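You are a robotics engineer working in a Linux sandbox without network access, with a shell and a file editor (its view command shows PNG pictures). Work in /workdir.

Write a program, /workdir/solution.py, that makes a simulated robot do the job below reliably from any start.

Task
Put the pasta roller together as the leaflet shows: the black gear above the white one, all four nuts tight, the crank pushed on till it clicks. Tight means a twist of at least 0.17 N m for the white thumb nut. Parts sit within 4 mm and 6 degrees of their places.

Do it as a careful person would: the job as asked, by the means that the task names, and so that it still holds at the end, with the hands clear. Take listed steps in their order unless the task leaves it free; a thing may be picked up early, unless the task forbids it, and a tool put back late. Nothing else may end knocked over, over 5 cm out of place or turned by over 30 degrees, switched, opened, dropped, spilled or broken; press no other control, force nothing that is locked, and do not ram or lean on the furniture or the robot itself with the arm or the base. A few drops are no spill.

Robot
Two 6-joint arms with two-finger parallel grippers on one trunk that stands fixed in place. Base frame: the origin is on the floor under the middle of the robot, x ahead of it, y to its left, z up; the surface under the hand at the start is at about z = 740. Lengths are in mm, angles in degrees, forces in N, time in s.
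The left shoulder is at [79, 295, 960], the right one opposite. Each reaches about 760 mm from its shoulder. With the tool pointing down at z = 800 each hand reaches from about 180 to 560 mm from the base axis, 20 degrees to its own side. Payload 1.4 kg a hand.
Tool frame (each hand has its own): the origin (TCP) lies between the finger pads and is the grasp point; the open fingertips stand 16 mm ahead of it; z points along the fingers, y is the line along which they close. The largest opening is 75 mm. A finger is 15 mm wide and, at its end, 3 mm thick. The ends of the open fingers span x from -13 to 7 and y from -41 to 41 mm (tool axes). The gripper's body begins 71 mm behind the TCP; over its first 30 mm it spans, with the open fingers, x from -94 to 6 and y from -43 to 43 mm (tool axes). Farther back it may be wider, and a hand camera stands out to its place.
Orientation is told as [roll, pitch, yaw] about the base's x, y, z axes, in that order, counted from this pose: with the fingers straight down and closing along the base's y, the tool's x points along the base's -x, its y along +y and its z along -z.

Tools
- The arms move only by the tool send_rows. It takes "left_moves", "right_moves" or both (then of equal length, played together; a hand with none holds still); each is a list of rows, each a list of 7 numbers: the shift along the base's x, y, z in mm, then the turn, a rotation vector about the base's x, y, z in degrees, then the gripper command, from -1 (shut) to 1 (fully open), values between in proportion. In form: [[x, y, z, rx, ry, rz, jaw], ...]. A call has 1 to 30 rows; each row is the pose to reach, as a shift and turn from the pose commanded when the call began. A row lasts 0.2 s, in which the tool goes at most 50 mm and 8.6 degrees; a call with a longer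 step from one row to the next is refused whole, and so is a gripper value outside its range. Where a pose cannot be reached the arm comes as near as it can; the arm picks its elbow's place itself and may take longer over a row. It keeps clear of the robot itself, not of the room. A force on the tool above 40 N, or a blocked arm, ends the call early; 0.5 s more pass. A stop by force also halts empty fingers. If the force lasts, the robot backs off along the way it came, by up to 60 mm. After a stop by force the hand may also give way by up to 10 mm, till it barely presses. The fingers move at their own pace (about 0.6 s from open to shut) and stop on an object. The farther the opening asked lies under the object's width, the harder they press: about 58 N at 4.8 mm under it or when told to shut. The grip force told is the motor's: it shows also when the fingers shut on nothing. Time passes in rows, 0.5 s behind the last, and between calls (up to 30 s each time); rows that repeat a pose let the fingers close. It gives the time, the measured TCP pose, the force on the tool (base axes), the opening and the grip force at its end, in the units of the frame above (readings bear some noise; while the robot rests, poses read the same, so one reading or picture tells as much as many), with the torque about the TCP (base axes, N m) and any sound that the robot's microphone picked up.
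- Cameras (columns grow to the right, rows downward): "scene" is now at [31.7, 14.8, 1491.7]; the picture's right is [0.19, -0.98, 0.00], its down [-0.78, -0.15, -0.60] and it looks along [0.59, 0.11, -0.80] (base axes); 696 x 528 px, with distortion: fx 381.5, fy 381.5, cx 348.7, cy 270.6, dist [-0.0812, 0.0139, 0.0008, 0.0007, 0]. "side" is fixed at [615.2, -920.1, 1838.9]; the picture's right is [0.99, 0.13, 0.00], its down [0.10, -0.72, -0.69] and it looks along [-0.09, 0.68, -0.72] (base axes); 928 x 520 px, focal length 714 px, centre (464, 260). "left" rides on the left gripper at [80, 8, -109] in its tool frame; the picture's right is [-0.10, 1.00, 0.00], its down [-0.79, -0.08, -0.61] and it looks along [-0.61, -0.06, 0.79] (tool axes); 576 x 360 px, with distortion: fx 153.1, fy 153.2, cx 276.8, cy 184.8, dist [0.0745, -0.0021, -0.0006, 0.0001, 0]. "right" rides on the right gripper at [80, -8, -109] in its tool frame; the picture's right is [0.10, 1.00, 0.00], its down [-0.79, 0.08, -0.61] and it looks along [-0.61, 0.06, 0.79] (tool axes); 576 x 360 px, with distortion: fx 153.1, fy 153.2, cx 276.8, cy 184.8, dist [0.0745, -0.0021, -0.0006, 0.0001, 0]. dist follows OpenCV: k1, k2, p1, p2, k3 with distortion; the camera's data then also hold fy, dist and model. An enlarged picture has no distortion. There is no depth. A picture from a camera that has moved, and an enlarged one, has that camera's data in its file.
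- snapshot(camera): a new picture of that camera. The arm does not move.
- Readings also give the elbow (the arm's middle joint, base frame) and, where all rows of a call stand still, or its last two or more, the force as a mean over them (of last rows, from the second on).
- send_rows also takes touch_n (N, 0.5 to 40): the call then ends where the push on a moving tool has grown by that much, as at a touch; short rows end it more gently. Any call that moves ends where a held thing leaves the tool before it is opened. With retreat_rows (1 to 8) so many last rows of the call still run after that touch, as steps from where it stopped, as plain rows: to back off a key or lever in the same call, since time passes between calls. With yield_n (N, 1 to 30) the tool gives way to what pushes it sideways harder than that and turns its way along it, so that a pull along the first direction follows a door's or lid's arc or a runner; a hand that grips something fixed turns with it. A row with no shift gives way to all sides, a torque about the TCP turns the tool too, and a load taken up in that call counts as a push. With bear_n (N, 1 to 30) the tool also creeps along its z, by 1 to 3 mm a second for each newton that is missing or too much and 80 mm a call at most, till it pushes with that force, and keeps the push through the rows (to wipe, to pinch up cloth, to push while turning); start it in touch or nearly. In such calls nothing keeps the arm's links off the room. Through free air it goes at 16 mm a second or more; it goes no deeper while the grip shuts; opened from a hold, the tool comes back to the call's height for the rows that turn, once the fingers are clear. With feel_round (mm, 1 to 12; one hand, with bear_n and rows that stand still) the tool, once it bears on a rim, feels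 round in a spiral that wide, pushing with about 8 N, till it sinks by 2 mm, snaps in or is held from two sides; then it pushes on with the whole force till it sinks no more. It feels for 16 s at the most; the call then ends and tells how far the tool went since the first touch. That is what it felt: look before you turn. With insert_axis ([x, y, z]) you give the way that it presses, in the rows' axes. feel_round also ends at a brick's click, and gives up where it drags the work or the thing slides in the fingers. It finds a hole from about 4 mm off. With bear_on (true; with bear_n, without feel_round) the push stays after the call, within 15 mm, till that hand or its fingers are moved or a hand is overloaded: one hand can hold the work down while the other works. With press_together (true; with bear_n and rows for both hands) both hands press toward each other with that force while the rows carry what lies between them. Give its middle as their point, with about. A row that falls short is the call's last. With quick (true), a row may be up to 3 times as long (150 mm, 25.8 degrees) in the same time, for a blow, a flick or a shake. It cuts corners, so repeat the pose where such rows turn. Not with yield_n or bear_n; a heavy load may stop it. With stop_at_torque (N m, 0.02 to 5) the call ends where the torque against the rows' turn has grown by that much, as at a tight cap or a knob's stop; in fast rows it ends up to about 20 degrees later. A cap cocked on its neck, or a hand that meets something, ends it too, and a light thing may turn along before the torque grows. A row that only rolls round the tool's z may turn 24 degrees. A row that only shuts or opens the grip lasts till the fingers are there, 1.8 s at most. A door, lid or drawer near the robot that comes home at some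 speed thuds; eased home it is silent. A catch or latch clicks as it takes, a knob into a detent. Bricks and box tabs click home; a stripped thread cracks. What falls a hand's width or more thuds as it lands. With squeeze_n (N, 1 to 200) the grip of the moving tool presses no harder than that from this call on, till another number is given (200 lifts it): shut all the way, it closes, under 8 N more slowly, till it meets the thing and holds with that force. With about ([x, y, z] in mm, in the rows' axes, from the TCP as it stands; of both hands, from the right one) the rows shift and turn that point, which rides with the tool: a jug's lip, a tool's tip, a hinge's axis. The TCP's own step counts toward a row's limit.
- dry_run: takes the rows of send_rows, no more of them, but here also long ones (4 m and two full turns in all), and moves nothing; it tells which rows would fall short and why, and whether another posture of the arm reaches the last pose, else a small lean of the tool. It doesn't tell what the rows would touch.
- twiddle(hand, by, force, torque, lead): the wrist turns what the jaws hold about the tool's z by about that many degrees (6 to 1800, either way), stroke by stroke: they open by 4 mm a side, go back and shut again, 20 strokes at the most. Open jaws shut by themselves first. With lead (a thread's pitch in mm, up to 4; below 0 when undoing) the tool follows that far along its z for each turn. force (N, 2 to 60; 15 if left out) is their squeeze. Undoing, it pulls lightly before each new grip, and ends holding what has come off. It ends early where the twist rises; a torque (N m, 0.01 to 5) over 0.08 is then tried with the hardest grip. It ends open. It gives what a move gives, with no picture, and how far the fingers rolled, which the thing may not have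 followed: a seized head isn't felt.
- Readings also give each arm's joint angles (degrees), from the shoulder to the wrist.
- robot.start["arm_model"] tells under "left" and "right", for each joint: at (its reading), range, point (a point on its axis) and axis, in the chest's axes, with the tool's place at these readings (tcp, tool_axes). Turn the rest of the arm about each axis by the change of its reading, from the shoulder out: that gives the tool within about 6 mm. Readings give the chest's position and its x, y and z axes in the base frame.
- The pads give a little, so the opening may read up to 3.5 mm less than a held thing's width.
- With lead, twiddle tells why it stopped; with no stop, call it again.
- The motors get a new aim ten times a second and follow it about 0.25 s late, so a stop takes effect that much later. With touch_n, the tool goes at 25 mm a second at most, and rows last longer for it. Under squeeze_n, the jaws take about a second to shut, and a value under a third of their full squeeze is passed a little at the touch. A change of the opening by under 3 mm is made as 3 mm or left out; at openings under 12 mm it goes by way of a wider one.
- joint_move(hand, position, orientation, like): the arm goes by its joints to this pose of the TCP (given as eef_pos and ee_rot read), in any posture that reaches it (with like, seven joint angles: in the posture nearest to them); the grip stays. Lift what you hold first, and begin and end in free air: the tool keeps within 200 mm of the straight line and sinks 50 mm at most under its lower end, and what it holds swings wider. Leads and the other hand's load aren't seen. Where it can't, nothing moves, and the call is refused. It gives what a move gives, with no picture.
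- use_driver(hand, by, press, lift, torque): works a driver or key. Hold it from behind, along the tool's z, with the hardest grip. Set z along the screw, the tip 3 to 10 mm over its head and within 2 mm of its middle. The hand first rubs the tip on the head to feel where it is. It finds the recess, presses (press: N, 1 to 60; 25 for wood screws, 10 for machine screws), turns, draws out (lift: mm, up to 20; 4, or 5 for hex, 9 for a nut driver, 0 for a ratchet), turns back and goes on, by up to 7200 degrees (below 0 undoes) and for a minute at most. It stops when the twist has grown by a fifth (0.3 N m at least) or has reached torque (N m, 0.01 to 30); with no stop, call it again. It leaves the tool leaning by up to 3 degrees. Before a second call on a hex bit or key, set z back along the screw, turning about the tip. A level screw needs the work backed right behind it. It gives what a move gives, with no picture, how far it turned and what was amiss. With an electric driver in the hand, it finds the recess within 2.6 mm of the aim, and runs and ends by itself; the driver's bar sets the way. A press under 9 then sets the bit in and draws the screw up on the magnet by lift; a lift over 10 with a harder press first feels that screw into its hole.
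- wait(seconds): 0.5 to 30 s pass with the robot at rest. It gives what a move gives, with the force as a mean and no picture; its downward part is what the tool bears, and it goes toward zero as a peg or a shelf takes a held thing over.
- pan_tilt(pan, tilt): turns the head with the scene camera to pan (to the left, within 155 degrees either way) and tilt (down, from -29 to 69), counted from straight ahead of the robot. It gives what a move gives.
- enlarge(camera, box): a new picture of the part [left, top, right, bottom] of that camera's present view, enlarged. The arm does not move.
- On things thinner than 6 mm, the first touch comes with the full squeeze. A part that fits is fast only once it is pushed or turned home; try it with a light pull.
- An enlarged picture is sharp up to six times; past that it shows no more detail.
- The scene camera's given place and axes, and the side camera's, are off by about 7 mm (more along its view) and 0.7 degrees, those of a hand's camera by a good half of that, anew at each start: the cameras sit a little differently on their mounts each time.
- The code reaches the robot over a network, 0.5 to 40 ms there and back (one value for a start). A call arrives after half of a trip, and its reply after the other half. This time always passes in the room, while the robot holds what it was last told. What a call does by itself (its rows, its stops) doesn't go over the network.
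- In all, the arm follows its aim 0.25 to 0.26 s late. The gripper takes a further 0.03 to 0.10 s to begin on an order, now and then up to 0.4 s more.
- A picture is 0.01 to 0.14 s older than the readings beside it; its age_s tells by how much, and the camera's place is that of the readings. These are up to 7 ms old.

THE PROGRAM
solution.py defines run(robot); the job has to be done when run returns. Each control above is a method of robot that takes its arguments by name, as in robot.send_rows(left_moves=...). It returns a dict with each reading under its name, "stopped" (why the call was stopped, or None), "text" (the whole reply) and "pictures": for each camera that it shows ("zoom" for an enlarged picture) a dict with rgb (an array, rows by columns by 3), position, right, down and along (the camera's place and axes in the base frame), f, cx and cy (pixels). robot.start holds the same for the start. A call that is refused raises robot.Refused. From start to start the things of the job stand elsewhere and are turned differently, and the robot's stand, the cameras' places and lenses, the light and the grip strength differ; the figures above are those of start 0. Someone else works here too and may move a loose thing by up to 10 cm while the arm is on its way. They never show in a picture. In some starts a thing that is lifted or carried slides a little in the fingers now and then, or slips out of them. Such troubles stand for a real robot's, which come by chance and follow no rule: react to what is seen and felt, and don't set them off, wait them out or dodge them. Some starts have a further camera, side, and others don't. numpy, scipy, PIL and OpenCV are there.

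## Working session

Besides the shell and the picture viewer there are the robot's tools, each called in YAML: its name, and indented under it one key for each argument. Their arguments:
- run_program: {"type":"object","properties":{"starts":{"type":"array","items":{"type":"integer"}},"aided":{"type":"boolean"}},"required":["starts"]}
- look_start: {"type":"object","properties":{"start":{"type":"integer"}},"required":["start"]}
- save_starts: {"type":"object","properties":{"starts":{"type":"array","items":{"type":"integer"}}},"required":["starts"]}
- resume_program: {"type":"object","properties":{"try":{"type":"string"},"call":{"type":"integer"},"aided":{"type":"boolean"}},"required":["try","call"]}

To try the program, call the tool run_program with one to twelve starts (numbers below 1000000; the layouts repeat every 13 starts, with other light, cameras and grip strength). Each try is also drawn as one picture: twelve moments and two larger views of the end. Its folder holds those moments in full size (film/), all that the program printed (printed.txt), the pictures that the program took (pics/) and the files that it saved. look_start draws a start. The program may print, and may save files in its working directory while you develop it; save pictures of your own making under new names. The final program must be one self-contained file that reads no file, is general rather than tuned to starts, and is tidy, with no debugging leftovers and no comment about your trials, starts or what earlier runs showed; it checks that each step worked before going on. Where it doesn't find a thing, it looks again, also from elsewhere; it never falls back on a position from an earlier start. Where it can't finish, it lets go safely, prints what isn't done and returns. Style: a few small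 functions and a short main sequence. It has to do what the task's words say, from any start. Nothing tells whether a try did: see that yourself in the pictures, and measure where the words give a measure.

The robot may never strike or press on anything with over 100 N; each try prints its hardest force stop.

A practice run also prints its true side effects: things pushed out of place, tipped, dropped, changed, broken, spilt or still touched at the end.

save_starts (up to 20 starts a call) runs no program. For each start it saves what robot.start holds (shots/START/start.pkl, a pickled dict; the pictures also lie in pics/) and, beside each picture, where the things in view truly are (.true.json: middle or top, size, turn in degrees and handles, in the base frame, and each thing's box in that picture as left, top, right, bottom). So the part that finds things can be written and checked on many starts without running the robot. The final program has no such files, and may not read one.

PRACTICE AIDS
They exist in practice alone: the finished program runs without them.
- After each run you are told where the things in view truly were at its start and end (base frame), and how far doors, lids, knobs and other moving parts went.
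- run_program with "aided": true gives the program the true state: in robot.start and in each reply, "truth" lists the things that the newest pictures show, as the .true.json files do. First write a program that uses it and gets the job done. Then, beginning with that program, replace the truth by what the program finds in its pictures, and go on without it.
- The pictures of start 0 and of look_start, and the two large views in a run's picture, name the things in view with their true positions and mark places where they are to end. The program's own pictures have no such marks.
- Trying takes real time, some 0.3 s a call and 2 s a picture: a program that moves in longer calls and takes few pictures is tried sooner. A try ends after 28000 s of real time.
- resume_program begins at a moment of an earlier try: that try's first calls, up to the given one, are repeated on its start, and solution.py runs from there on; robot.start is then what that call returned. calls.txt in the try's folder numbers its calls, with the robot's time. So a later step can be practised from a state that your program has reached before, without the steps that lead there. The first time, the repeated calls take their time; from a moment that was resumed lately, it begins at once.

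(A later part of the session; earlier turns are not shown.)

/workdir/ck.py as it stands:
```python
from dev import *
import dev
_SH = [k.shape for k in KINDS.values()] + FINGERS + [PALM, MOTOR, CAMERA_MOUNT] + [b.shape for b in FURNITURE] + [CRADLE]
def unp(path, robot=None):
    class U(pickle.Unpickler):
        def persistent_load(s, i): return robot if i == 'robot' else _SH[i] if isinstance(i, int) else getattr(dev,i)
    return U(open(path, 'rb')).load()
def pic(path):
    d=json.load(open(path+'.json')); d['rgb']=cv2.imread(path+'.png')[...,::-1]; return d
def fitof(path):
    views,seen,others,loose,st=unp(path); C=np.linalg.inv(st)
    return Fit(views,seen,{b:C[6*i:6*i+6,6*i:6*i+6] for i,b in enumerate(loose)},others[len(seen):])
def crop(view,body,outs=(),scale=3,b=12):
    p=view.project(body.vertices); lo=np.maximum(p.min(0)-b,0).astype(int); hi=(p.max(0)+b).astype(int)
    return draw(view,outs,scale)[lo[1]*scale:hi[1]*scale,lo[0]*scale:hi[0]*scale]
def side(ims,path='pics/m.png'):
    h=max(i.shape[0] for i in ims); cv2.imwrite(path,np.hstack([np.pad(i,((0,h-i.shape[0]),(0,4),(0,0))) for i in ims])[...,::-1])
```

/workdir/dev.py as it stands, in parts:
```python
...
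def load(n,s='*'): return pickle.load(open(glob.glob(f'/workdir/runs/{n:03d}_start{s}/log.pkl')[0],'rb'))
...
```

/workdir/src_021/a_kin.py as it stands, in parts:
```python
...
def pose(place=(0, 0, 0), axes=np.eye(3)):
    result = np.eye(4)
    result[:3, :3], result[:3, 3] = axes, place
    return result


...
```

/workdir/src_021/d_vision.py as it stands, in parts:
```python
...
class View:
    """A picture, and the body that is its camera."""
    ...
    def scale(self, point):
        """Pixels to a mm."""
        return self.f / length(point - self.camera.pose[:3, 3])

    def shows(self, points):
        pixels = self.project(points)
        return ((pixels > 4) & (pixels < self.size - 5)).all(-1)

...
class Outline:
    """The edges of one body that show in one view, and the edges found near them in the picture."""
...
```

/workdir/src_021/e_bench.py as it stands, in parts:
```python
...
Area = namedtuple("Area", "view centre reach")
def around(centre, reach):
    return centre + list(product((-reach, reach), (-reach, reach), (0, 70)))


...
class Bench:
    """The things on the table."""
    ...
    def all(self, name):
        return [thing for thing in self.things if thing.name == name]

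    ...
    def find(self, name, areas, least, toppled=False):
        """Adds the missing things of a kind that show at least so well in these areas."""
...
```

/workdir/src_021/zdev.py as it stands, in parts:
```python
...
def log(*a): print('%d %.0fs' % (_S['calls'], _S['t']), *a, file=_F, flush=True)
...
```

```bash
cd /workdir && cat > t_st.py <<'E'
import glob,re,sys
for f in sorted(glob.glob('runs/%s_*/log.txt'%sys.argv[1])):
    S=[(int(l.split()[0])) for l in open(f) if ' STEP ' in l]
    print(f[-10:-8],' '.join('%4d'%(b-a) for a,b in zip(S,S[1:])))
E
echo "    bear  fra tray tab1 tab2 blk1 blk2 whit blk3 blk4 blac bri1 bri2 nut1 nut2 nut3 nut4 cran"; python t_st.py '02[01]'; W=140 ./lg 21 34 729 782 'fit (left|right)| go ' | cut -d' ' -f1,3- | cut -d']' -f1 | paste - - - | head -30; W=140 ./lg 21 30 660 697 'fit (left|right)| go ' | cut -d' ' -f1,3- | cut -d']' -f1 | paste - - - 
```

```text
    bear  fra tray tab1 tab2 blk1 blk2 whit blk3 blk4 blac bri1 bri2 nut1 nut2 nut3 nut4 cran
24   23   37   38   21   31   19   18   19   19   17   18   18   26  101  101   78   74   18
25   23   39   39   33   33   32   18   19   23   17   19   31   42   89   93   96   79   23
26   23   37   46   33   46   33   19   18   33   21   19   38   38  104   88   81  145   18
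29   34   52  113   21   35   35   18   19   25   17   18   18   26   98   89   91   85   19
27   23   36   38   22   32   18   18   19   34   18   18   17   25   90   94   77   77   49
28   23   40   53   21   50   19   19   18   21   88  169   17
30   23   37   41   32   32   32   18   18   19   17   18   29   24  102   93   36   79   38
31   23   36   37   22   32   19   19   19   54   18   19   18   25   88   92   75   77   19
32   23   36   40   19   32   33   20   19   22   18   18   19   25   90   93   78   86   26
33   23   37   40   22   32   18   19   19   20   17   19   17   24   87  100   80  102   22
34   23   26   38   22   34   32   18   20   32   56   19   18   26   92   91   39  104   83
35   23   38   37   38   34   18   18   20   26   20   18   17   24   90   92   40   61   20
729 GAP [-5.89 5.99 6.83	730 GAP [1.3 0.19 8.41	731 GAP [-2 1.05 0.58
732 GAP [0.32 -5.74 -4.13	733 GAP [-5.25 12.59 -5.99	735 GAP [-4.89 13.95 -1.86
736 GAP [0.78 -0.89 8.55	737 GAP [1.15 0.15 1.86	738 GAP [0.87 -3.21 -0.2
739 GAP [-3.63 3.81 -1.33	740 GAP [-3.98 1.42 -0.72	741 GAP [-3.33 -0.29 -0.19
743 GAP [-3.23 0.75 -1.68	744 GAP [-2.72 -0.6 -3.17	745 GAP [-3.44 3.2 -3.12
746 GAP [-2.4 -9.21 -1.54	752 GAP [-4.52 1.82 10.26	753 GAP [75.23 244.82 204.18
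754 GAP [86.07 241.46 204.73	763 found crank [614 -252 759 -0 0 -90 68	763 plan crank [614 -252 759
770 grip r 0 6.1 58.6	773 GAP [3.61 -0.55 15.11	774 GAP [2.98 -1.94 5.08
775 GAP [0.77 1.16 5.55	776 GAP [0.8 -0.06 -2.41	777 GAP [-2.78 1.39 -15.81
778 GAP [-0.15 0.68 -18.35	779 GAP [-0.49 -0.17 -21.2	780 TEXT send_rows heard: snap
780 GAP [-0.82 -0.1 -23.29		
660 CONFIRM nut 0.83 0 [-0.11 -0.1 -0.05 -0.66 0.26 -0.09	660 CK 17	660 STEP 17
660 plan crank [608 -253 759	665 grip r 0 6.2 51.2	668 GAP [5.61 0.56 16.11
669 GAP [5.25 -1.64 7.5	670 GAP [1.38 -0.26 9.33	671 GAP [1.95 -1.56 0.39
672 GAP [-5.4 3.57 -4.86	674 GAP [-5.73 3.64 -1.31	675 GAP [1 -1.42 7.87
676 GAP [1.33 -0.81 1.9	677 GAP [-1.56 -0.14 -1.33	678 GAP [-1.79 -0.02 -1.55
679 GAP [-1.75 -0.23 -1.57	680 GAP [-1.5 -0.5 -1.58	682 GAP [-1.82 0.03 -1.1
683 GAP [-1.87 -0.31 -1.03	684 GAP [-2.39 1.83 -0.88	685 GAP [-1.77 -2.83 -1.21
686 GAP [-2.02 4.84 -1.32	688 GAP [-1.83 4.27 -1.54	689 GAP [0.01 0.24 8.37
690 GAP [1.37 -1.1 1.99	691 GAP [-1.13 4.69 -1.95	692 GAP [-1.29 0.3 -11.9
693 GAP [0.67 1.87 -12.99	694 GAP [-0.5 2.82 -16.26	695 TEXT send_rows heard: snap
695 GAP [-2.01 3.03 -19.24		
```

```bash
cd /workdir && cat > t_drop.py <<'E'
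from ck import *
job,_=unp('runs/021_start28/ck9.pkl'); b=job.bench
blk=[t for t in b.all('block') if not t.carrier][0]; b.things.remove(blk)
S=[]; old=Bench.candidate
def cand(self,view,*a):
    r=old(self,view,*a); S.append(r); return r
Bench.candidate=cand
ims=[]; P=np.array([388,-300,744.])
for p in sorted(glob.glob('runs/021_start28/v/scene0*.pic')):
    n=int(p[-8:-4])
    if not (287<=n<=291 or 320<=n<=330): continue
    v=View(pickle.load(open(p,'rb')),b.whole.camera)
    if v.shows(around(P,30)[::2]).all():
        S.clear(); b.find('block',[Area(v,P,40)],2,True); S.sort(key=lambda r:-r[0])
        print(n,round(v.scale(P),2),[(round(float(s),2),x.pose[2,:3].round().astype(int).tolist(),x.pose[:2,2].round(1).tolist()) for s,x in S[:6]])
        x=S[0][1]; ims+=[crop(v,x,[],4),crop(v,x,[Outline(v,x)],4)]
side(ims)
E
python t_drop.py
```

```text
291 1.06 [(0.66, [-1, 0, 0], [0.9, 0.1]), (0.58, [0, 1, 0], [-1.0, 0.0]), (0.57, [0, 1, 0], [0.9, 0.2]), (0.52, [0, 1, 0], [1.0, -0.0]), (0.51, [-1, 0, 0], [-1.0, -0.1]), (0.46, [-1, 0, 0], [-1.0, -0.1])]
327 0.91 [(0.67, [-1, 0, 0], [0.9, 0.1]), (0.61, [0, 1, 0], [-1.0, 0.0]), (0.56, [0, 1, 0], [1.0, -0.0]), (0.51, [-1, 0, 0], [1.0, -0.0]), (0.5, [-1, 0, 0], [1.0, -0.1]), (0.49, [-1, 0, 0], [0.1, -1.0])]
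328 0.83 [(0.71, [-1, 0, 0], [0.9, 0.1]), (0.7, [-1, 0, 0], [0.9, 0.1]), (0.68, [0, 1, 0], [1.0, 0.1]), (0.63, [0, 1, 0], [1.0, 0.1]), (0.62, [0, 1, 0], [-1.0, 0.0]), (0.6, [-1, 0, 0], [-0.9, -0.0])]
```

View /workdir/pics/m.png

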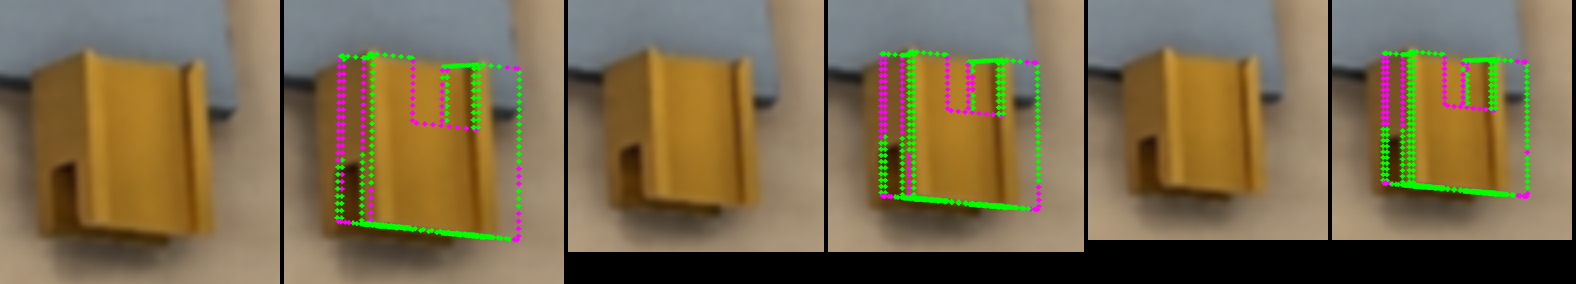

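```bash
cd /workdir && wc -l src/*.py && cat src/f_arm.py
```

```text
  125 src/a_kin.py
  142 src/b_shape.py
  141 src/c_parts.py
  272 src/d_vision.py
  171 src/e_bench.py
  211 src/f_arm.py
  137 src/g_plan.py
  427 src/h_job.py
  125 src/zdev.py
 1751 total


# ---------------------------------------------------------------- an arm

STIFFNESS = np.radians([80e3, 80e3, 80e3, 10e3, 10e3, 10e3])  # of the joints, in N mm for a degree
TRAIL = np.array([0.22, 0.12, 0.15, 0.3, 0.35, 0.4])  # how far friction holds each joint back
LOADED = np.array([0, 2.5, 2.5, 0.3, 0.3, 0])  # and how much more under the arm's weight, as N at the tool
PLAY = np.array([0.13, 0.03, 0.03, 0, 0, 0])
SAG = 12  # how far a hand may dip under its way
TIGHT = 0.4  # N m as the wrist reads them: the twist that the nuts need, and the joints' own friction on top
# How far off the readings may be: at the joints, at the shoulder, at the tool, and at the tool in one posture alone
MISREADINGS = np.repeat([4, 15, 1.3, 3, 0.4, 1.2, 0.25], [6, 3, 3, 3, 3, 3, 3])


class Arm:
    """Keeps track of where a hand truly is, and takes it to true poses in spite of its soft joints."""

    def __init__(self, robot, name, side):
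        self.robot, self.name, self.side, self.shoulder = robot, name, side, pose((60, 300 * side, 960))
        self.rest = self.mirrored((45, -2, 100, 82, 0, 0))
        self.errors, self.doubt = np.zeros(24), np.diag(MISREADINGS ** 2)
        self.friction, self.sides, self.jaw = np.ones(6), np.zeros(6), 75
        self.tool, self.held, self.heard = Body(None, pose()), None, ""
        self.aim = self.read = self.reading(robot.start)
        self.note(robot.start)
        picture = robot.start["pictures"][name]
        self.mount = inverse(self.shoulder @ chain(self.read)[0]) @ camera_pose(picture)
        self.whole = View(picture, Body(None, self.mount, self.tool, name))

    def mirrored(self, q):
        """This arm's counterpart of the left arm's joint angles."""
        return np.multiply(q, [self.side, 1.0, 1, 1, self.side, self.side])

    def reading(self, reply):
        axes = Rotation.from_euler("xyz", reply[self.name + "_ee_rot"], degrees=True).as_matrix() @ DOWN
        return joints_for(inverse(self.shoulder) @ pose(reply[self.name + "_eef_pos"], axes))

    def note(self, reply):
        self.reply, self.width = reply, reply[self.name + "_grip_width"]
        self.note_joints(self.reading(reply))

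    def note_joints(self, read):
        kept = np.repeat([1, np.exp(-np.abs(read - self.read).sum() / 100 - 0.005)], [18, 6])
        self.errors, self.doubt = self.errors * kept, self.doubt * np.outer(kept, kept) + np.diag(MISREADINGS ** 2 * (1 - kept ** 2))
        self.read, self.q = read, read - PLAY * self.sides
        self.tool.local = self.tool_at(self.q)

    def see(self, points):
        """An enlarged view from the hand, once the arm has stopped swaying."""
        self.note(self.robot.wait(seconds=0.5))
        return self.whole.enlarged(self.robot, points, 35)

    def tool_at(self, q, change=0):
        joints, shoulder, tool, here = (self.errors + change).reshape(4, 6)
        return nudged(nudged(nudged(self.shoulder, shoulder) @ chain(q + joints)[0], tool), here)

    def joints_at(self, tools):
        joints, shoulder, tool, here = self.errors.reshape(4, 6)
        return joints_for(inverse(nudged(self.shoulder, shoulder)) @ tools @ inverse(nudged(nudged(pose(), tool), here))) - joints

    def locate(self, view, seen, loose):
        """Corrects the hand's pose by a view of things, if the first of them shows well."""
        expected = self.tool.pose
        slopes = np.array([difference(expected, self.tool_at(self.q, 0.1 * change)) / 0.1 for change in np.eye(24)]).T
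        spread = slopes @ self.doubt @ slopes.T
        fit = Fit([view], seen, {self.tool: spread, **loose}, [b for b in self.bodies() if b.shape is not CAMERA_MOUNT]).seek()
        if fit.score(seen[0]) < 0.4:
            fit.restore(fit.priors)
            raise Setback(f"the {seen[0].name} does not show where it was")
        gain = self.doubt @ slopes.T @ np.linalg.inv(spread)
        self.errors = self.errors + gain @ difference(expected, self.tool.pose)
        self.doubt = self.doubt - gain @ (spread - np.linalg.inv(fit.hessian)[:6, :6]) @ gain.T
        self.errors[18:] += difference(self.tool_at(self.q), self.tool.pose)

    def measure_hold(self, view, others):
        """Finds how the held part sits between the fingers, also if it has slid."""
        part, begin, results = self.held, self.held.local, []
        for spreads, handicap in (([1, 0.5, 2, 1.2, 3, 1], 0), ([5, 0.5, 6, 1.2, 10, 1], 0.08)):
            part.local = begin
            fit = Fit([view], [part], {part: leeway(spreads, part, self.tool.pose)}, others + self.bodies()[:3]).seek()
            results.append((fit.score() - handicap, part.local))
        score, part.local = max(results, key=lambda result: result[0])
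        if score < 0.35:
            part.local = begin
            raise Setback(f"the {part.name} does not show in the hand")

    def bodies(self, tool=None):
        """The hand and what it holds, as they are or would be at this pose."""
        carrier = self.tool if tool is None else Body(None, tool)
        return hand_bodies(carrier, self.width) + ([Body(self.held.shape, self.held.local, carrier)] if self.held else [])

    def send(self, aims, **options):
        """Commands these joint angles, one for a row."""
        for first in range(0, len(aims), 30):
            begin, *stops = [chain(aim)[0] for aim in [self.aim, *aims[first:first + 30]]]
            rows = [np.r_[at[:3, 3] - begin[:3, 3], turn_of(at @ inverse(begin)), self.jaw / 37.5 - 1].tolist() for at in stops]
            self.note(self.robot.send_rows(**{self.name + "_moves": rows}, **options))
            self.heard += self.reply["text"].partition("heard:")[2].partition("\n")[0]
            self.aim, stopped = aims[first + len(rows) - 1], self.reply["stopped"]
            if stopped:
                self.aim = self.read
                raise Setback(stopped)
            if "out of reach" in self.reply["text"]:
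                self.take_up()
                raise Setback("a pose was out of reach")

    def take_up(self):
        """Makes the pose that is read the commanded one."""
        with suppress(self.robot.Refused):
            reply = self.robot.joint_move(hand=self.name, position=self.reply[self.name + "_eef_pos"],
                                          orientation=self.reply[self.name + "_ee_rot"])
            self.aim = self.read
            self.note(reply)

    def strain(self, q, force):
        """By how much the joints give way under a force at the tool."""
        tool, points, axes = chain(q + self.errors[:6])
        return np.cross(axes, tool[:3, 3] - points) @ force / STIFFNESS

    def play(self, stops, push=0 * Z, **options):
        """Goes through these joint angles, one for a row, and pushes on what it meets with this force."""
        aims, limit = [self.aim], 145 if options.get("quick") else 48
        pushes = np.broadcast_to(push + (KINDS[self.held.name].weight if self.held else 0) * Z, (len(stops), 3))
        for before, q, force in zip([self.q, *stops], stops, pushes):
            self.sides = np.clip(self.sides + (q - before) / 0.1, -1, 1)
            trail = self.friction * (TRAIL + LOADED * np.abs(self.strain(q, Z)))
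            aim = np.clip(q + (trail + PLAY) * self.sides + self.strain(q, force), *JOINT_RANGE)
            aims += list(np.linspace(aims[-1], aim, int(stride(chain(aims[-1])[0], chain(aim)[0]) / limit) + 2)[1:])
        self.send(aims[1:], **options)
        if not (self.held or push.any() or options) and len(stops) > 3:
            steady = (stops[-1] - stops[-4]) * self.sides > 1
            self.friction = np.clip(self.friction + 0.25 * steady * np.clip((stops[-1] - self.q) * self.sides / trail, -0.6, 0.6), 0.5, 2)

    def follow(self, *legs, pace=42, ease=2.5, **options):
        """Goes along lists of joint angles, at a pace in mm for a row, easing in and out of each over so many rows."""
        stops = [self.q]
        for leg in legs:
            way = np.clip([stops[-1], *leg], *JOINT_RANGE)
            tools = [chain(q)[0] for q in way]
            gone = np.cumsum([0] + [max(stride(a, b), 5 * swing, 1e-6) for a, b, swing in zip(tools, tools[1:], np.abs(np.diff(way, axis=0)).max(1))])
            count = int(gone[-1] / pace + min(ease, gone[-1] / 2, np.sqrt(gone[-1])) + 1)
            speeds = np.minimum(np.minimum(np.arange(count) + 1, np.arange(count)[::-1] + 0.6), ease)
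            stops += list(np.transpose([np.interp(np.cumsum(speeds) / speeds.sum() * gone[-1], gone, angles) for angles in way.T]))
        self.play(stops[1:], **options)

    def glide(self, *tools, **options):
        """Goes straight from pose to pose."""
        self.follow(*[self.joints_at(np.array(between(a, b, 10))) for a, b in zip([self.tool.pose, *tools], tools)], **options)

    def descend(self, over, tool):
        """Comes down on a pose, and again with a better aim if the hand stops beside it."""
        aim = tool
        for _ in range(3):
            self.glide(over, aim, pace=20)
            miss = (tool - self.tool.pose)[:3, 3]
            if length(miss @ tool[:3, :3] / [3, 3, 1.8]) < 1:
                return
            aim = pose(0.8 * np.clip(miss, -4, 4)) @ aim
            over = pose(12 * unit((over - tool)[:3, 3])) @ aim

    def travel(self, goal, things):
        """Goes to these joint angles, over whatever is in the way."""
        obstacles = FURNITURE + [thing for thing in things if thing is not self.held]
        for level in range(TABLE_Z + 30, TABLE_Z + 300, 20):
            up, over = (raised(q, level - self.tool_at(q)[2, 3]) for q in (self.q, goal))
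            way = np.linspace(up, over, int(np.abs(over - up).sum() / 6) + 2)
            if all(clearance(self.bodies(pose(-SAG * Z) @ self.tool_at(q)), obstacles) > 14 for q in way):
                break
        self.follow(np.linspace(self.q, up, 4), way, np.linspace(over, goal, 4), pace=60 if self.held else 80, ease=4.5, quick=True)

    def grip(self, width, **options):
        self.jaw = min(width, 75)
        self.send([self.aim], **options)

    def twist(self, stroke):
        """Grips a nut, turns it along these poses and lets go; tells whether it is tight."""
        way, tight = self.joints_at(stroke), False
        self.follow(way[np.abs(way[:, 5] - self.q[5]).argmin()::-1], pace=135, quick=True)
        self.grip(0, squeeze_n=45)
        if not 19 < self.width < 27:
            raise Setback("the fingers missed the nut")
        with suppress(Setback):
            self.follow(way[1:], pace=135, quick=True, push=-2 * Z, stop_at_torque=TIGHT)
        if self.reply["stopped"] or self.reply[self.name + "_moment"][2] > TIGHT / 2:
            self.grip(0)
            tight = self.resists()
            self.relax()
        self.grip(35)
        return tight

    def resists(self):
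        """Whether what the fingers hold stands a tight twist, put on in small steps."""
        begin = self.tool.pose
        for angle in range(6, 25, 6):
            log('TWIST', angle, self.reply[self.name + "_moment"][2], '%.1f %.1f' % (self.read[5], self.aim[5]), self.width)
            if self.reply[self.name + "_moment"][2] < TIGHT:
                with suppress(Setback):
                    self.play([self.joints_at(begin @ turned(angle * Z))])
        return self.reply[self.name + "_moment"][2] >= TIGHT

    def relax(self):
        """Stops pushing."""
        count = int(stride(chain(self.aim)[0], chain(self.read)[0]) / 22) + 1
        self.send([self.read + (self.aim - self.read) * (k / count) ** 2 for k in reversed(range(count))])

    def prepare(self):
        """Goes out of the head's view, and learns from the fingers' outlines where the hand's camera sits."""
        self.take_up()
        self.travel(self.rest, [])
        view = self.see(apply(self.tool.pose, [(-10, -55, -35), (-10, 55, -35), (0, 0, 10)]))
        Fit([view], self.bodies()[:2], {view.camera: leeway([3.5, 3.5, 4.5, 0.35, 0.35, 0.35])}).seek()
```

```bash
cd /workdir && cat src/h_job.py
```

```text
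# ---------------------------------------------------------------- handling parts

WORK_PLACE = pose((335, 85, TABLE_Z), turn(-90 * Z))  # where both hands reach all over the frame
TRIES = 5
LOOKOUTS = [(0, -5, 120, 45, 0, 0), (0, 45, 48, 75, 0, 85), (-28, 25, 85, 62, 0, 0)]  # joint angles of the left arm
THREAD = 6  # how far a nut goes down from where its thread takes
FEET = 110  # how far the frame's feet are from its middle
# In the frame's axes: a part's place, for how many mm before it the fit is close, after how many of them the part has
# surely entered, and the axes whose z leads out of it
Seat = namedtuple("Seat", "name place depth sunk axes", defaults=[2.5, np.eye(3)])
SEATS = [Seat("tray", (0, 0, 13.6), 4.3),
         *[Seat("feed table", (0, y, 13.6), 8.5) for y in (60, -60)],
         *[Seat("block", (x, 0, 46.1), 69) for x in (-80, 80)], Seat("white roller", (0, 0, 73.1), 22),
         *[Seat("block", (x, 0, 80.1), 35) for x in (-80, 80)], Seat("black roller", (0, 0, 107.1), 22),
         *[Seat("bridge", (x, 0, 115), 22) for x in (-80, 80)],
         *[Seat("nut", (x, y, 131), 6) for x in (-80, 80) for y in (25, -25)],
         Seat("crank", (94.5, 0, 105.9), 15, 6, turn(90 * Y))]


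class Berth:
    """A part on its way into a seat. Offsets are in the seat's axes, counted from its mouth."""

    def __init__(self, frame, seat, move):
        self.frame, self.seat, (self.part, self.arm, self.grip) = frame, seat, move[:3]
        self.trim, self.lean, self.drag = 0 * Z, 0 * Z, 1.0
        self.goal = Body(None, inverse(frame.pose) @ move.goal, frame)

    def outward(self, offset):
        return self.frame.pose[:3, :3] @ self.seat.axes @ offset

    def gap(self):
        return (self.part.pose - self.goal.pose)[:3, 3] @ self.outward(np.eye(3)) - self.seat.depth * Z

    def part_at(self, offset):
        at = self.goal.pose
        return pose(at[:3, 3] + self.outward(offset + self.seat.depth * Z), turn(self.outward(self.lean)) @ at[:3, :3])

    def tool_at(self, offset):
        return self.part_at(offset + self.trim) @ inverse(self.part.local)

    def go(self, *offsets, pace, push=0 * Z):
        self.arm.glide(*map(self.tool_at, offsets), pace=pace, push=self.outward(push))

    def hover(self, offset):
        """Brings the part before the seat, and learns by how much the arm has to aim beside it."""
        for _ in range(3):
            self.go(offset + 5 * Z, offset, pace=6)
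            miss = (offset - self.gap()) * (X + Y)
            self.trim = np.clip(self.trim + 0.6 * miss, -4, 4)
            if length(miss) < 1.8:
                return

    def slide_in(self, attempt):
        """Sets the part on the rim of its seat and slides it across; tells whether it has dropped in."""
        if self.gap()[2] > 3 or length(self.gap()[:2]) > 3.5:
            self.hover(5 * Z)
            self.go(-3 * Z, pace=4)
        for sweep in range(5):
            aside, height = self.gap() * (X + Y), self.gap()[2]
            if height < -self.seat.sunk or sweep == 4 or length(aside) > 6:
                return height < -self.seat.sunk and length(aside) < 5
            across = unit(0.35 * attempt * spokes(Z, 4)[sweep] - aside)
            self.go(aside + (length(aside) + 1.5) * across + (min(height, 0) - 2) * Z, pace=1.5, push=self.drag * across - 4 * Z)
            self.drag = np.clip(self.drag + 0.15 * (1.5 - self.gap() @ across), 0, 5)

    def toe_in(self, attempt):
        """Sets a flat part on the rim of its seat, dips a corner in, slides that into the seat's corner and levels
        the part; tells whether it has dropped in."""
        corner = (X + Y) * SIGNS[attempt % 2]
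        self.go(7 * Z - 5 * corner, pace=6)
        self.go(-3 * Z - 5 * corner, pace=4, push=-2 * Z)
        rim, self.lean = self.gap()[2], np.cross(Z, corner) * [4, 2.5, 0]
        self.go(-3 * Z - 5 * corner, pace=8, push=-2 * Z)
        self.go(-3 * Z + 3 * corner, pace=2.5, push=2.5 * corner - 2 * Z)
        self.lean = 0 * Z
        self.go(-7 * Z + 2 * corner, pace=8, push=1.5 * corner - 2 * Z)
        dropped = rim - self.gap()[2] > self.seat.depth - 1.1
        if dropped:
            self.part.local = inverse(self.arm.tool.pose) @ self.goal.pose
        return dropped

    def press(self, rocking):
        """Pushes the part down its seat, rocking it with so many N."""
        home = -self.seat.depth * Z
        if rocking:
            pushes = [self.outward(rocking * (0.6 * spoke - Z)) for spoke in spokes(Z, 12)]
            self.arm.play(self.arm.joints_at(np.array([self.tool_at(home + 2 * spoke) for spoke in spokes(Z, 12)])), np.array(pushes))
        self.go(home, pace=12, push=-4 * Z)

    def is_home(self):
        """Whether the part is so far in that it will settle in its place."""
        return self.gap()[2] + self.seat.depth < 1.5 + self.seat.depth / 9 and length(self.gap()[:2]) < 3.5

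    def snap_on(self):
        """Pushes the part on, harder and harder, till it is heard to click."""
        arm = self.arm
        for force in (10, 14, 17, 20, 23):
            if "snap" in arm.heard:
                break
            with suppress(Setback):
                arm.play([arm.joints_at(self.tool_at(self.gap() * Z - 2 * Z))] * 2, self.outward(-force * Z))
        if "snap" not in arm.heard:
            raise Setback(f"the {self.part.name} does not click")


def post_gaps(at):
    """The ways that the frame's two near posts still have to go."""
    posts = [middle for middle, _, _ in KINDS["frame"].pinches]
    return (apply(WORK_PLACE, posts) - apply(at, posts)) * (X + Y)


def towed(frame, post, mats):
    """The poses that the frame takes by itself while one post is drawn, till it is there or something is in the way."""
    way = [frame.pose]
    while len(way) < 80:
        at, gaps = way[-1], post_gaps(way[-1])
        pull, lever = gaps[post] - 0.3 * gaps[1 - post], at[:3, :3] @ KINDS["frame"].pinches[post][0]
        spin = np.degrees(np.cross(lever, 3 * unit(pull))[2] / FEET ** 2)
        after = Body(frame.shape, pose(at[:3, 3] + 3 * unit(pull), turn(spin * Z) @ at[:3, :3]))
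        if length(pull) < 3 or turn_of(at @ inverse(WORK_PLACE))[2] * np.sign(spin) > 30 \
                or clearance([after], mats) < min(clearance([frame], mats) - 1, 3):
            break
        way.append(after.pose)
    return way[1:]


def next_tow(arms, frame, things):
    """The move by one post that brings the frame nearest to the work place, and the frame's way."""
    mats = [thing for thing in things if thing.name == "mat"]
    ways = [towed(frame, post, mats) for post in (0, 1)]
    tows = [(post, way[:count]) for post, way in enumerate(ways) for count in range(len(way), 2, -8)]
    for post, way in sorted(tows, key=lambda tow: np.square(post_gaps(tow[1][-1])).sum()):
        if move := best_move(arms, frame, grips(frame, [KINDS["frame"].pinches[post]]), way[-1:], things):
            return move, way
    raise Setback("no way to draw the frame nearer")


class Job:
    def __init__(self, robot):
        self.arms = [Arm(robot, "left", 1), Arm(robot, "right", -1)]
        for arm in self.arms:
            arm.prepare()
        self.bench = Bench(robot)
        self.robot, self.things = robot, self.bench.things
        self.frame = self.handled = self.origin = self.berth = None

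    def get_bearings(self):
        """Finds the things, and lets each hand see its side of the bench."""
        self.bench.survey()
        self.frame, = self.bench.all("frame")
        if self.frame.pose[1, 0] > 0:
            self.frame.local = self.frame.local @ turned(180 * Z)
        for arm in self.arms[::-1]:
            self.use(arm)
            mat = self.bench.nearest("mat", arm.shoulder[:3, 3])
            x, y, _ = mat.middle - arm.shoulder[:3, 3]
            for posture in LOOKOUTS:
                arm.travel(arm.mirrored(posture) + np.eye(6)[0] * np.degrees(np.arctan2(y, x)), self.things)
                self.look(arm, mat)

    def look(self, arm, thing, points=None, slack=2):
        """Measures where the hand is beside a thing, and how a part sits in the hand."""
        view = arm.see(thing.vertices if points is None else points)
        near = [other for other in self.things if other not in (thing, arm.held) and length(other.middle - thing.middle) < 200]
        loose = {thing: self.bench.leeway(thing, slack, 50 * slack / length(thing.shape.half))}
        if slack > 2:
            Fit([view], [thing], loose, near + arm.bodies()[:3]).seek()
        arm.locate(view, [thing, *near], loose)
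        return view

    def use(self, arm):
        """Takes the other hand out of the way."""
        for other in self.arms:
            if other is not arm and np.abs(other.q - other.rest).max() > 5:
                other.travel(other.rest, self.things)

    def take(self, move):
        """Shuts a hand on a part."""
        part, arm, grip = move[:3]
        self.handled = part
        self.use(arm)
        hovers = (grip.tool @ pose(-back * Z) for back in range(25, 200, 5))
        hover = next(at for at in hovers if clearance(hand_bodies(Body(None, part.pose @ at), grip.width - 4), [part]) > 15)
        arm.jaw = opening(grip.width, True)
        arm.travel(arm.joints_at(part.pose @ hover), self.things)
        self.look(arm, part)
        arm.descend(part.pose @ hover @ pose(8 * Z), part.pose @ grip.tool)
        arm.grip(0)
        if not max(grip.width - 4.5, 1) < arm.width < grip.width + 5:
            raise Setback(f"the fingers missed the {part.name}")
        arm.held, arm.heard, self.origin = part, "", part.pose
        part.put_on(arm.tool)
        part.local[1, 3] += (inverse(grip.tool) - part.local)[1] @ grip.tool[:, 3]

    def let_go(self, arm):
        arm.relax()
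        part, width, arm.held = arm.held, arm.width, None
        part.put_on(None)
        arm.jaw = opening(width + 1, False)
        arm.send([arm.read])
        aways = (arm.tool.pose @ pose(-back * Z) for back in range(15, 200, 5))
        arm.glide(next(at for at in aways if clearance(hand_bodies(Body(None, at), width - 4), [part]) > 8), pace=25)

    def fetch_frame(self, near_enough=18):
        """Draws the frame to the work place, by one post after the other."""
        frame, pull = self.frame, 17
        for _ in range(10):
            if length(post_gaps(frame.pose)).max() < near_enough:
                return
            move, way = next_tow(self.arms, frame, self.things)
            self.take(move)
            arm, post = move.arm, inverse(frame.local)
            ahead = unit((way[-1] @ post - arm.tool.pose)[:3, 3])
            with suppress(Setback):
                arm.follow(arm.joints_at(np.array(way) @ post), pace=15, push=pull * ahead + 4 * Z)
            self.let_go(arm)
            frame.local = lain(frame, TABLE_Z)
            arm.take_up()
            self.look(arm, frame, slack=10)
            pull = np.clip(pull + ((way[-1] - frame.pose) @ post)[:3, 3] @ ahead / 12, 8, 19)
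        raise Setback("the frame does not come nearer")

    def put(self, arm, goal):
        """Sets the held part down."""
        part = arm.held
        tool = goal @ inverse(part.local)
        arm.travel(arm.joints_at(pose(14 * Z) @ tool), self.things)
        arm.glide(pose(-1.5 * Z) @ tool, pace=5, push=-2 * Z)
        self.let_go(arm)
        part.local = lain(part, apply(goal, part.shape.vertices)[:, 2].min())
        self.look(arm, part, slack=4)

    def rake(self, part):
        """Draws a part nearer with the fingertips."""
        arm = min(self.arms, key=lambda arm: length(part.middle - arm.shoulder[:3, 3]))
        self.handled = part
        self.use(arm)
        tool, outward = rake_pose(arm, part)
        arm.jaw = min(0.55 * np.ptp(part.vertices @ tool[:3, 1]), 75)
        arm.travel(arm.joints_at(pose(25 * Z - 10 * outward) @ tool), self.things)
        self.look(arm, part)
        tool, outward = rake_pose(arm, part)
        pull = rake_pull(arm, part, outward, self.things)
        arm.descend(pose(18 * Z) @ tool, tool)
        arm.glide(pose(pull - 12 * outward - 2 * Z) @ tool, pose(pull + 18 * Z) @ tool, pace=15)
        part.local = pose(pull) @ part.local
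        self.look(arm, part, slack=10)

    def search_seat(self, berth):
        """Looks whether a lost part lies in or on its seat."""
        view = self.view_seat(berth)
        poses = [berth.part_at(offset) for offset in (-berth.seat.depth * Z, 0 * Z, *8 * spokes(Z, 4))]
        sightings = [self.inspect(berth, view, at) for at in poses]
        for score, seen in sorted(sightings, key=lambda sighting: -sighting[0]):
            if score > 0.55 and not looks_red(view, seen, [self.frame]):
                self.things.append(seen)
                return

    def search(self, seat):
        """Looks for a missing part with the hands' cameras: at its seat, and around the frame."""
        if self.berth and self.berth.seat is seat:
            self.search_seat(self.berth)
        for arm in self.arms:
            if seat.name in self.bench.missing():
                self.use(arm)
                arm.travel(arm.mirrored(LOOKOUTS[1]), self.things)
                self.look(arm, self.frame)
                places = apply(self.frame.pose, [(0, 130, 4), (-130 * arm.side, 100, 4), (-130 * arm.side, -20, 4)])
                self.bench.find(seat.name, [Area(arm.see(around(place, 70)), place, 80) for place in places], 0.55, True)

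    def choose(self, seat):
        """The way to bring a loose part to its seat. A part that lies awkwardly is first put handy."""
        if seat.name in self.bench.missing():
            self.search(seat)
        parts = sorted((part for part in self.bench.all(seat.name) if not part.carrier), key=lambda part: part.middle[0])
        if not parts:
            raise Setback(f"no {seat.name} to be seen")
        goals = [self.frame.pose @ pose(seat.place) @ turned(twin) for twin in KINDS[seat.name].twins]
        entry = self.frame.pose[:3, :3] @ seat.axes @ (seat.depth * Z)
        for _ in range(5):
            if move := direct_move(self.arms, parts[0], goals, self.things, entry):
                return move
            moves = (handier_move(self.arms, part, goals, self.things, entry) or righting_move(self.arms, part, self.things)
                     for part in parts if clearance([part], parts[:1]) < 20)
            if move := next(filter(None, moves), None):
                self.take(move)
                self.put(move.arm, move.goal)
            else:
                self.rake(parts[0])
        raise Setback(f"no way to take the {seat.name}")

    def watch(self, berth):
        """Measures where the hand is before a seat, and where the part is as long as it shows well."""
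        mouth = apply(berth.part_at(0 * Z), berth.part.shape.middle)
        view = self.look(berth.arm, self.frame, np.vstack([apply(berth.part.pose if berth.arm.held else berth.goal.pose, berth.part.shape.vertices), mouth + 45 * spokes(Z, 8)]), 1)
        if berth.arm.held and berth.gap()[2] > -8 and berth.part.name != "tray":
            berth.arm.measure_hold(view, self.things)
        return view

    def insert(self, berth):
        enter = berth.toe_in if berth.part.name == "tray" else berth.slide_in
        for attempt in range(6):
            self.watch(berth)
            if enter(attempt):
                for rocking in (0, 6):
                    berth.press(rocking)
                    if not berth.is_home():
                        self.watch(berth)
                    if berth.is_home():
                        return
            if berth.gap()[2] < -berth.seat.sunk:
                berth.go(berth.gap() * (X + Y) + 10 * Z, pace=12)
        raise Setback(f"the {berth.part.name} does not go in")

    def mount(self, seat):
        self.fetch_frame(40)
        move = self.choose(seat)
        berth = self.berth = Berth(self.frame, seat, move)
        self.take(move)
        if seat.name == "tray":  # the frame will hide it
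            move.arm.glide(pose(20 * Z) @ move.arm.tool.pose, pace=12)
            move.arm.measure_hold(move.arm.see(move.part.vertices), self.things)
        berth.arm.travel(berth.arm.joints_at(berth.tool_at(14 * Z)), self.things)
        self.insert(berth)
        if seat.name == "crank":
            berth.snap_on()
        self.let_go(berth.arm)
        if seat.name != "crank" and not self.confirm(berth):
            berth.part.put_on(None)
            raise Setback(f"the {seat.name} does not sit in its place")

    def view_seat(self, berth):
        """Looks at a seat with the empty hand, from so far aside that the posts do not hide it."""
        aside = self.frame.pose[:3, :3] @ (-0.7 * berth.seat.depth * np.sign(berth.seat.place[0]), 0, 32)
        self.use(berth.arm)
        berth.arm.travel(berth.arm.joints_at(pose(aside) @ berth.part_at(0 * Z) @ berth.grip.tool), self.things)
        return self.watch(berth)

    def inspect(self, berth, view, at):
        """Fits the free part to a view, beginning at this pose; gives how well it shows, and where."""
        part = Body(berth.part.shape, at, name=berth.part.name)
        others = [thing for thing in self.things if thing is not berth.part] + berth.arm.bodies()[:3]
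        return Fit([view], [part], {part: leeway([2, 2, 3, 3, 3, 3])}, others).seek().score(), part

    def confirm(self, berth, lower=0):
        """Looks whether a part that was let go sits in its seat."""
        berth.part.carrier, berth.part.local = self.frame, pose(-lower * Z) @ berth.goal.local
        view = self.view_seat(berth)
        score, seen = self.inspect(berth, view, berth.part.pose)
        aside = length(np.cross(unit(seen.middle - view.camera.pose[:3, 3]), seen.middle - berth.part.middle))
        log('CONFIRM', seen.name, '%.2f' % score, int(10 * aside), difference(berth.part.pose, seen.pose), looks_red(view, seen, [self.frame]))
        return score > 0.4 and aside < 3.5

    def tighten(self, berth):
        """Screws a nut down, stroke by stroke, till it takes the twist."""
        arm = berth.arm
        circle = np.array([pose(berth.seat.place + 14.5 * Z, turn(-spin * Z) @ DOWN) for spin in range(0, 360, 10)])
        first = np.abs(arm.joints_at(self.frame.pose @ circle)[:, 5] - 109).argmin()
        stroke = np.roll(circle, -first, axis=0)[:22]
        self.use(arm)
        arm.jaw = 35
        arm.travel(arm.joints_at(self.frame.pose @ pose(32 * Z) @ stroke[0]), self.things)
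        self.watch(berth)
        arm.descend(self.frame.pose @ pose(22 * Z) @ stroke[0], self.frame.pose @ stroke[0])
        if not any(arm.twist(self.frame.pose @ stroke) for _ in range(18)):
            raise Setback("the nut does not get tight")
        arm.glide(pose(25 * Z) @ arm.tool.pose, pace=25, squeeze_n=200)
        if not self.confirm(berth, THREAD):
            raise Setback("the nut is not down")

    def assemble(self, seat):
        self.persist(self.mount, seat)
        if seat.name == "nut":
            self.persist(self.tighten, self.berth)

    def clear_hand(self, arm):
        """Puts back what a hand holds, and takes it out of the way."""
        part = arm.held
        arm.note(self.robot.wait(seconds=0.5))
        arm.take_up()
        if part is self.frame:
            self.let_go(arm)
        elif part and arm.width > 1.5:
            if self.berth and self.berth.part is part and length(self.berth.gap()) < 30:
                self.berth.go(10 * Z, pace=12)
            self.put(arm, self.origin)
        elif part:
            arm.held = None
            part.put_on(None)
        elif arm.jaw == 0:
            arm.grip(arm.width + 10)
        arm.travel(arm.rest, self.things)

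    def persist(self, step, *arguments):
        """Does a step; after a setback it clears the hands, looks over the bench and tries again."""
        for attempt in range(TRIES):
            try:
                if attempt:
                    for arm in self.arms:
                        self.clear_hand(arm)
                    self.bench.review(self.handled)
                return step(*arguments)
            except (Setback, self.robot.Refused):
                if attempt == TRIES - 1:
                    raise

    def withdraw(self):
        for arm in self.arms:
            for _ in range(TRIES):
                with suppress(Setback, self.robot.Refused):
                    self.clear_hand(arm)
                    break


def run(robot):
    job, to_fit = Job(robot), list(SEATS)
    try:
        job.persist(job.get_bearings)
        job.persist(job.fetch_frame)
        while to_fit:
            job.assemble(to_fit[0])
            del to_fit[0]
    except (Setback, robot.Refused) as setback:
        print(f"Not finished: {setback}. Still to fit: {', '.join(seat.name for seat in to_fit)}.")
    job.withdraw()
```

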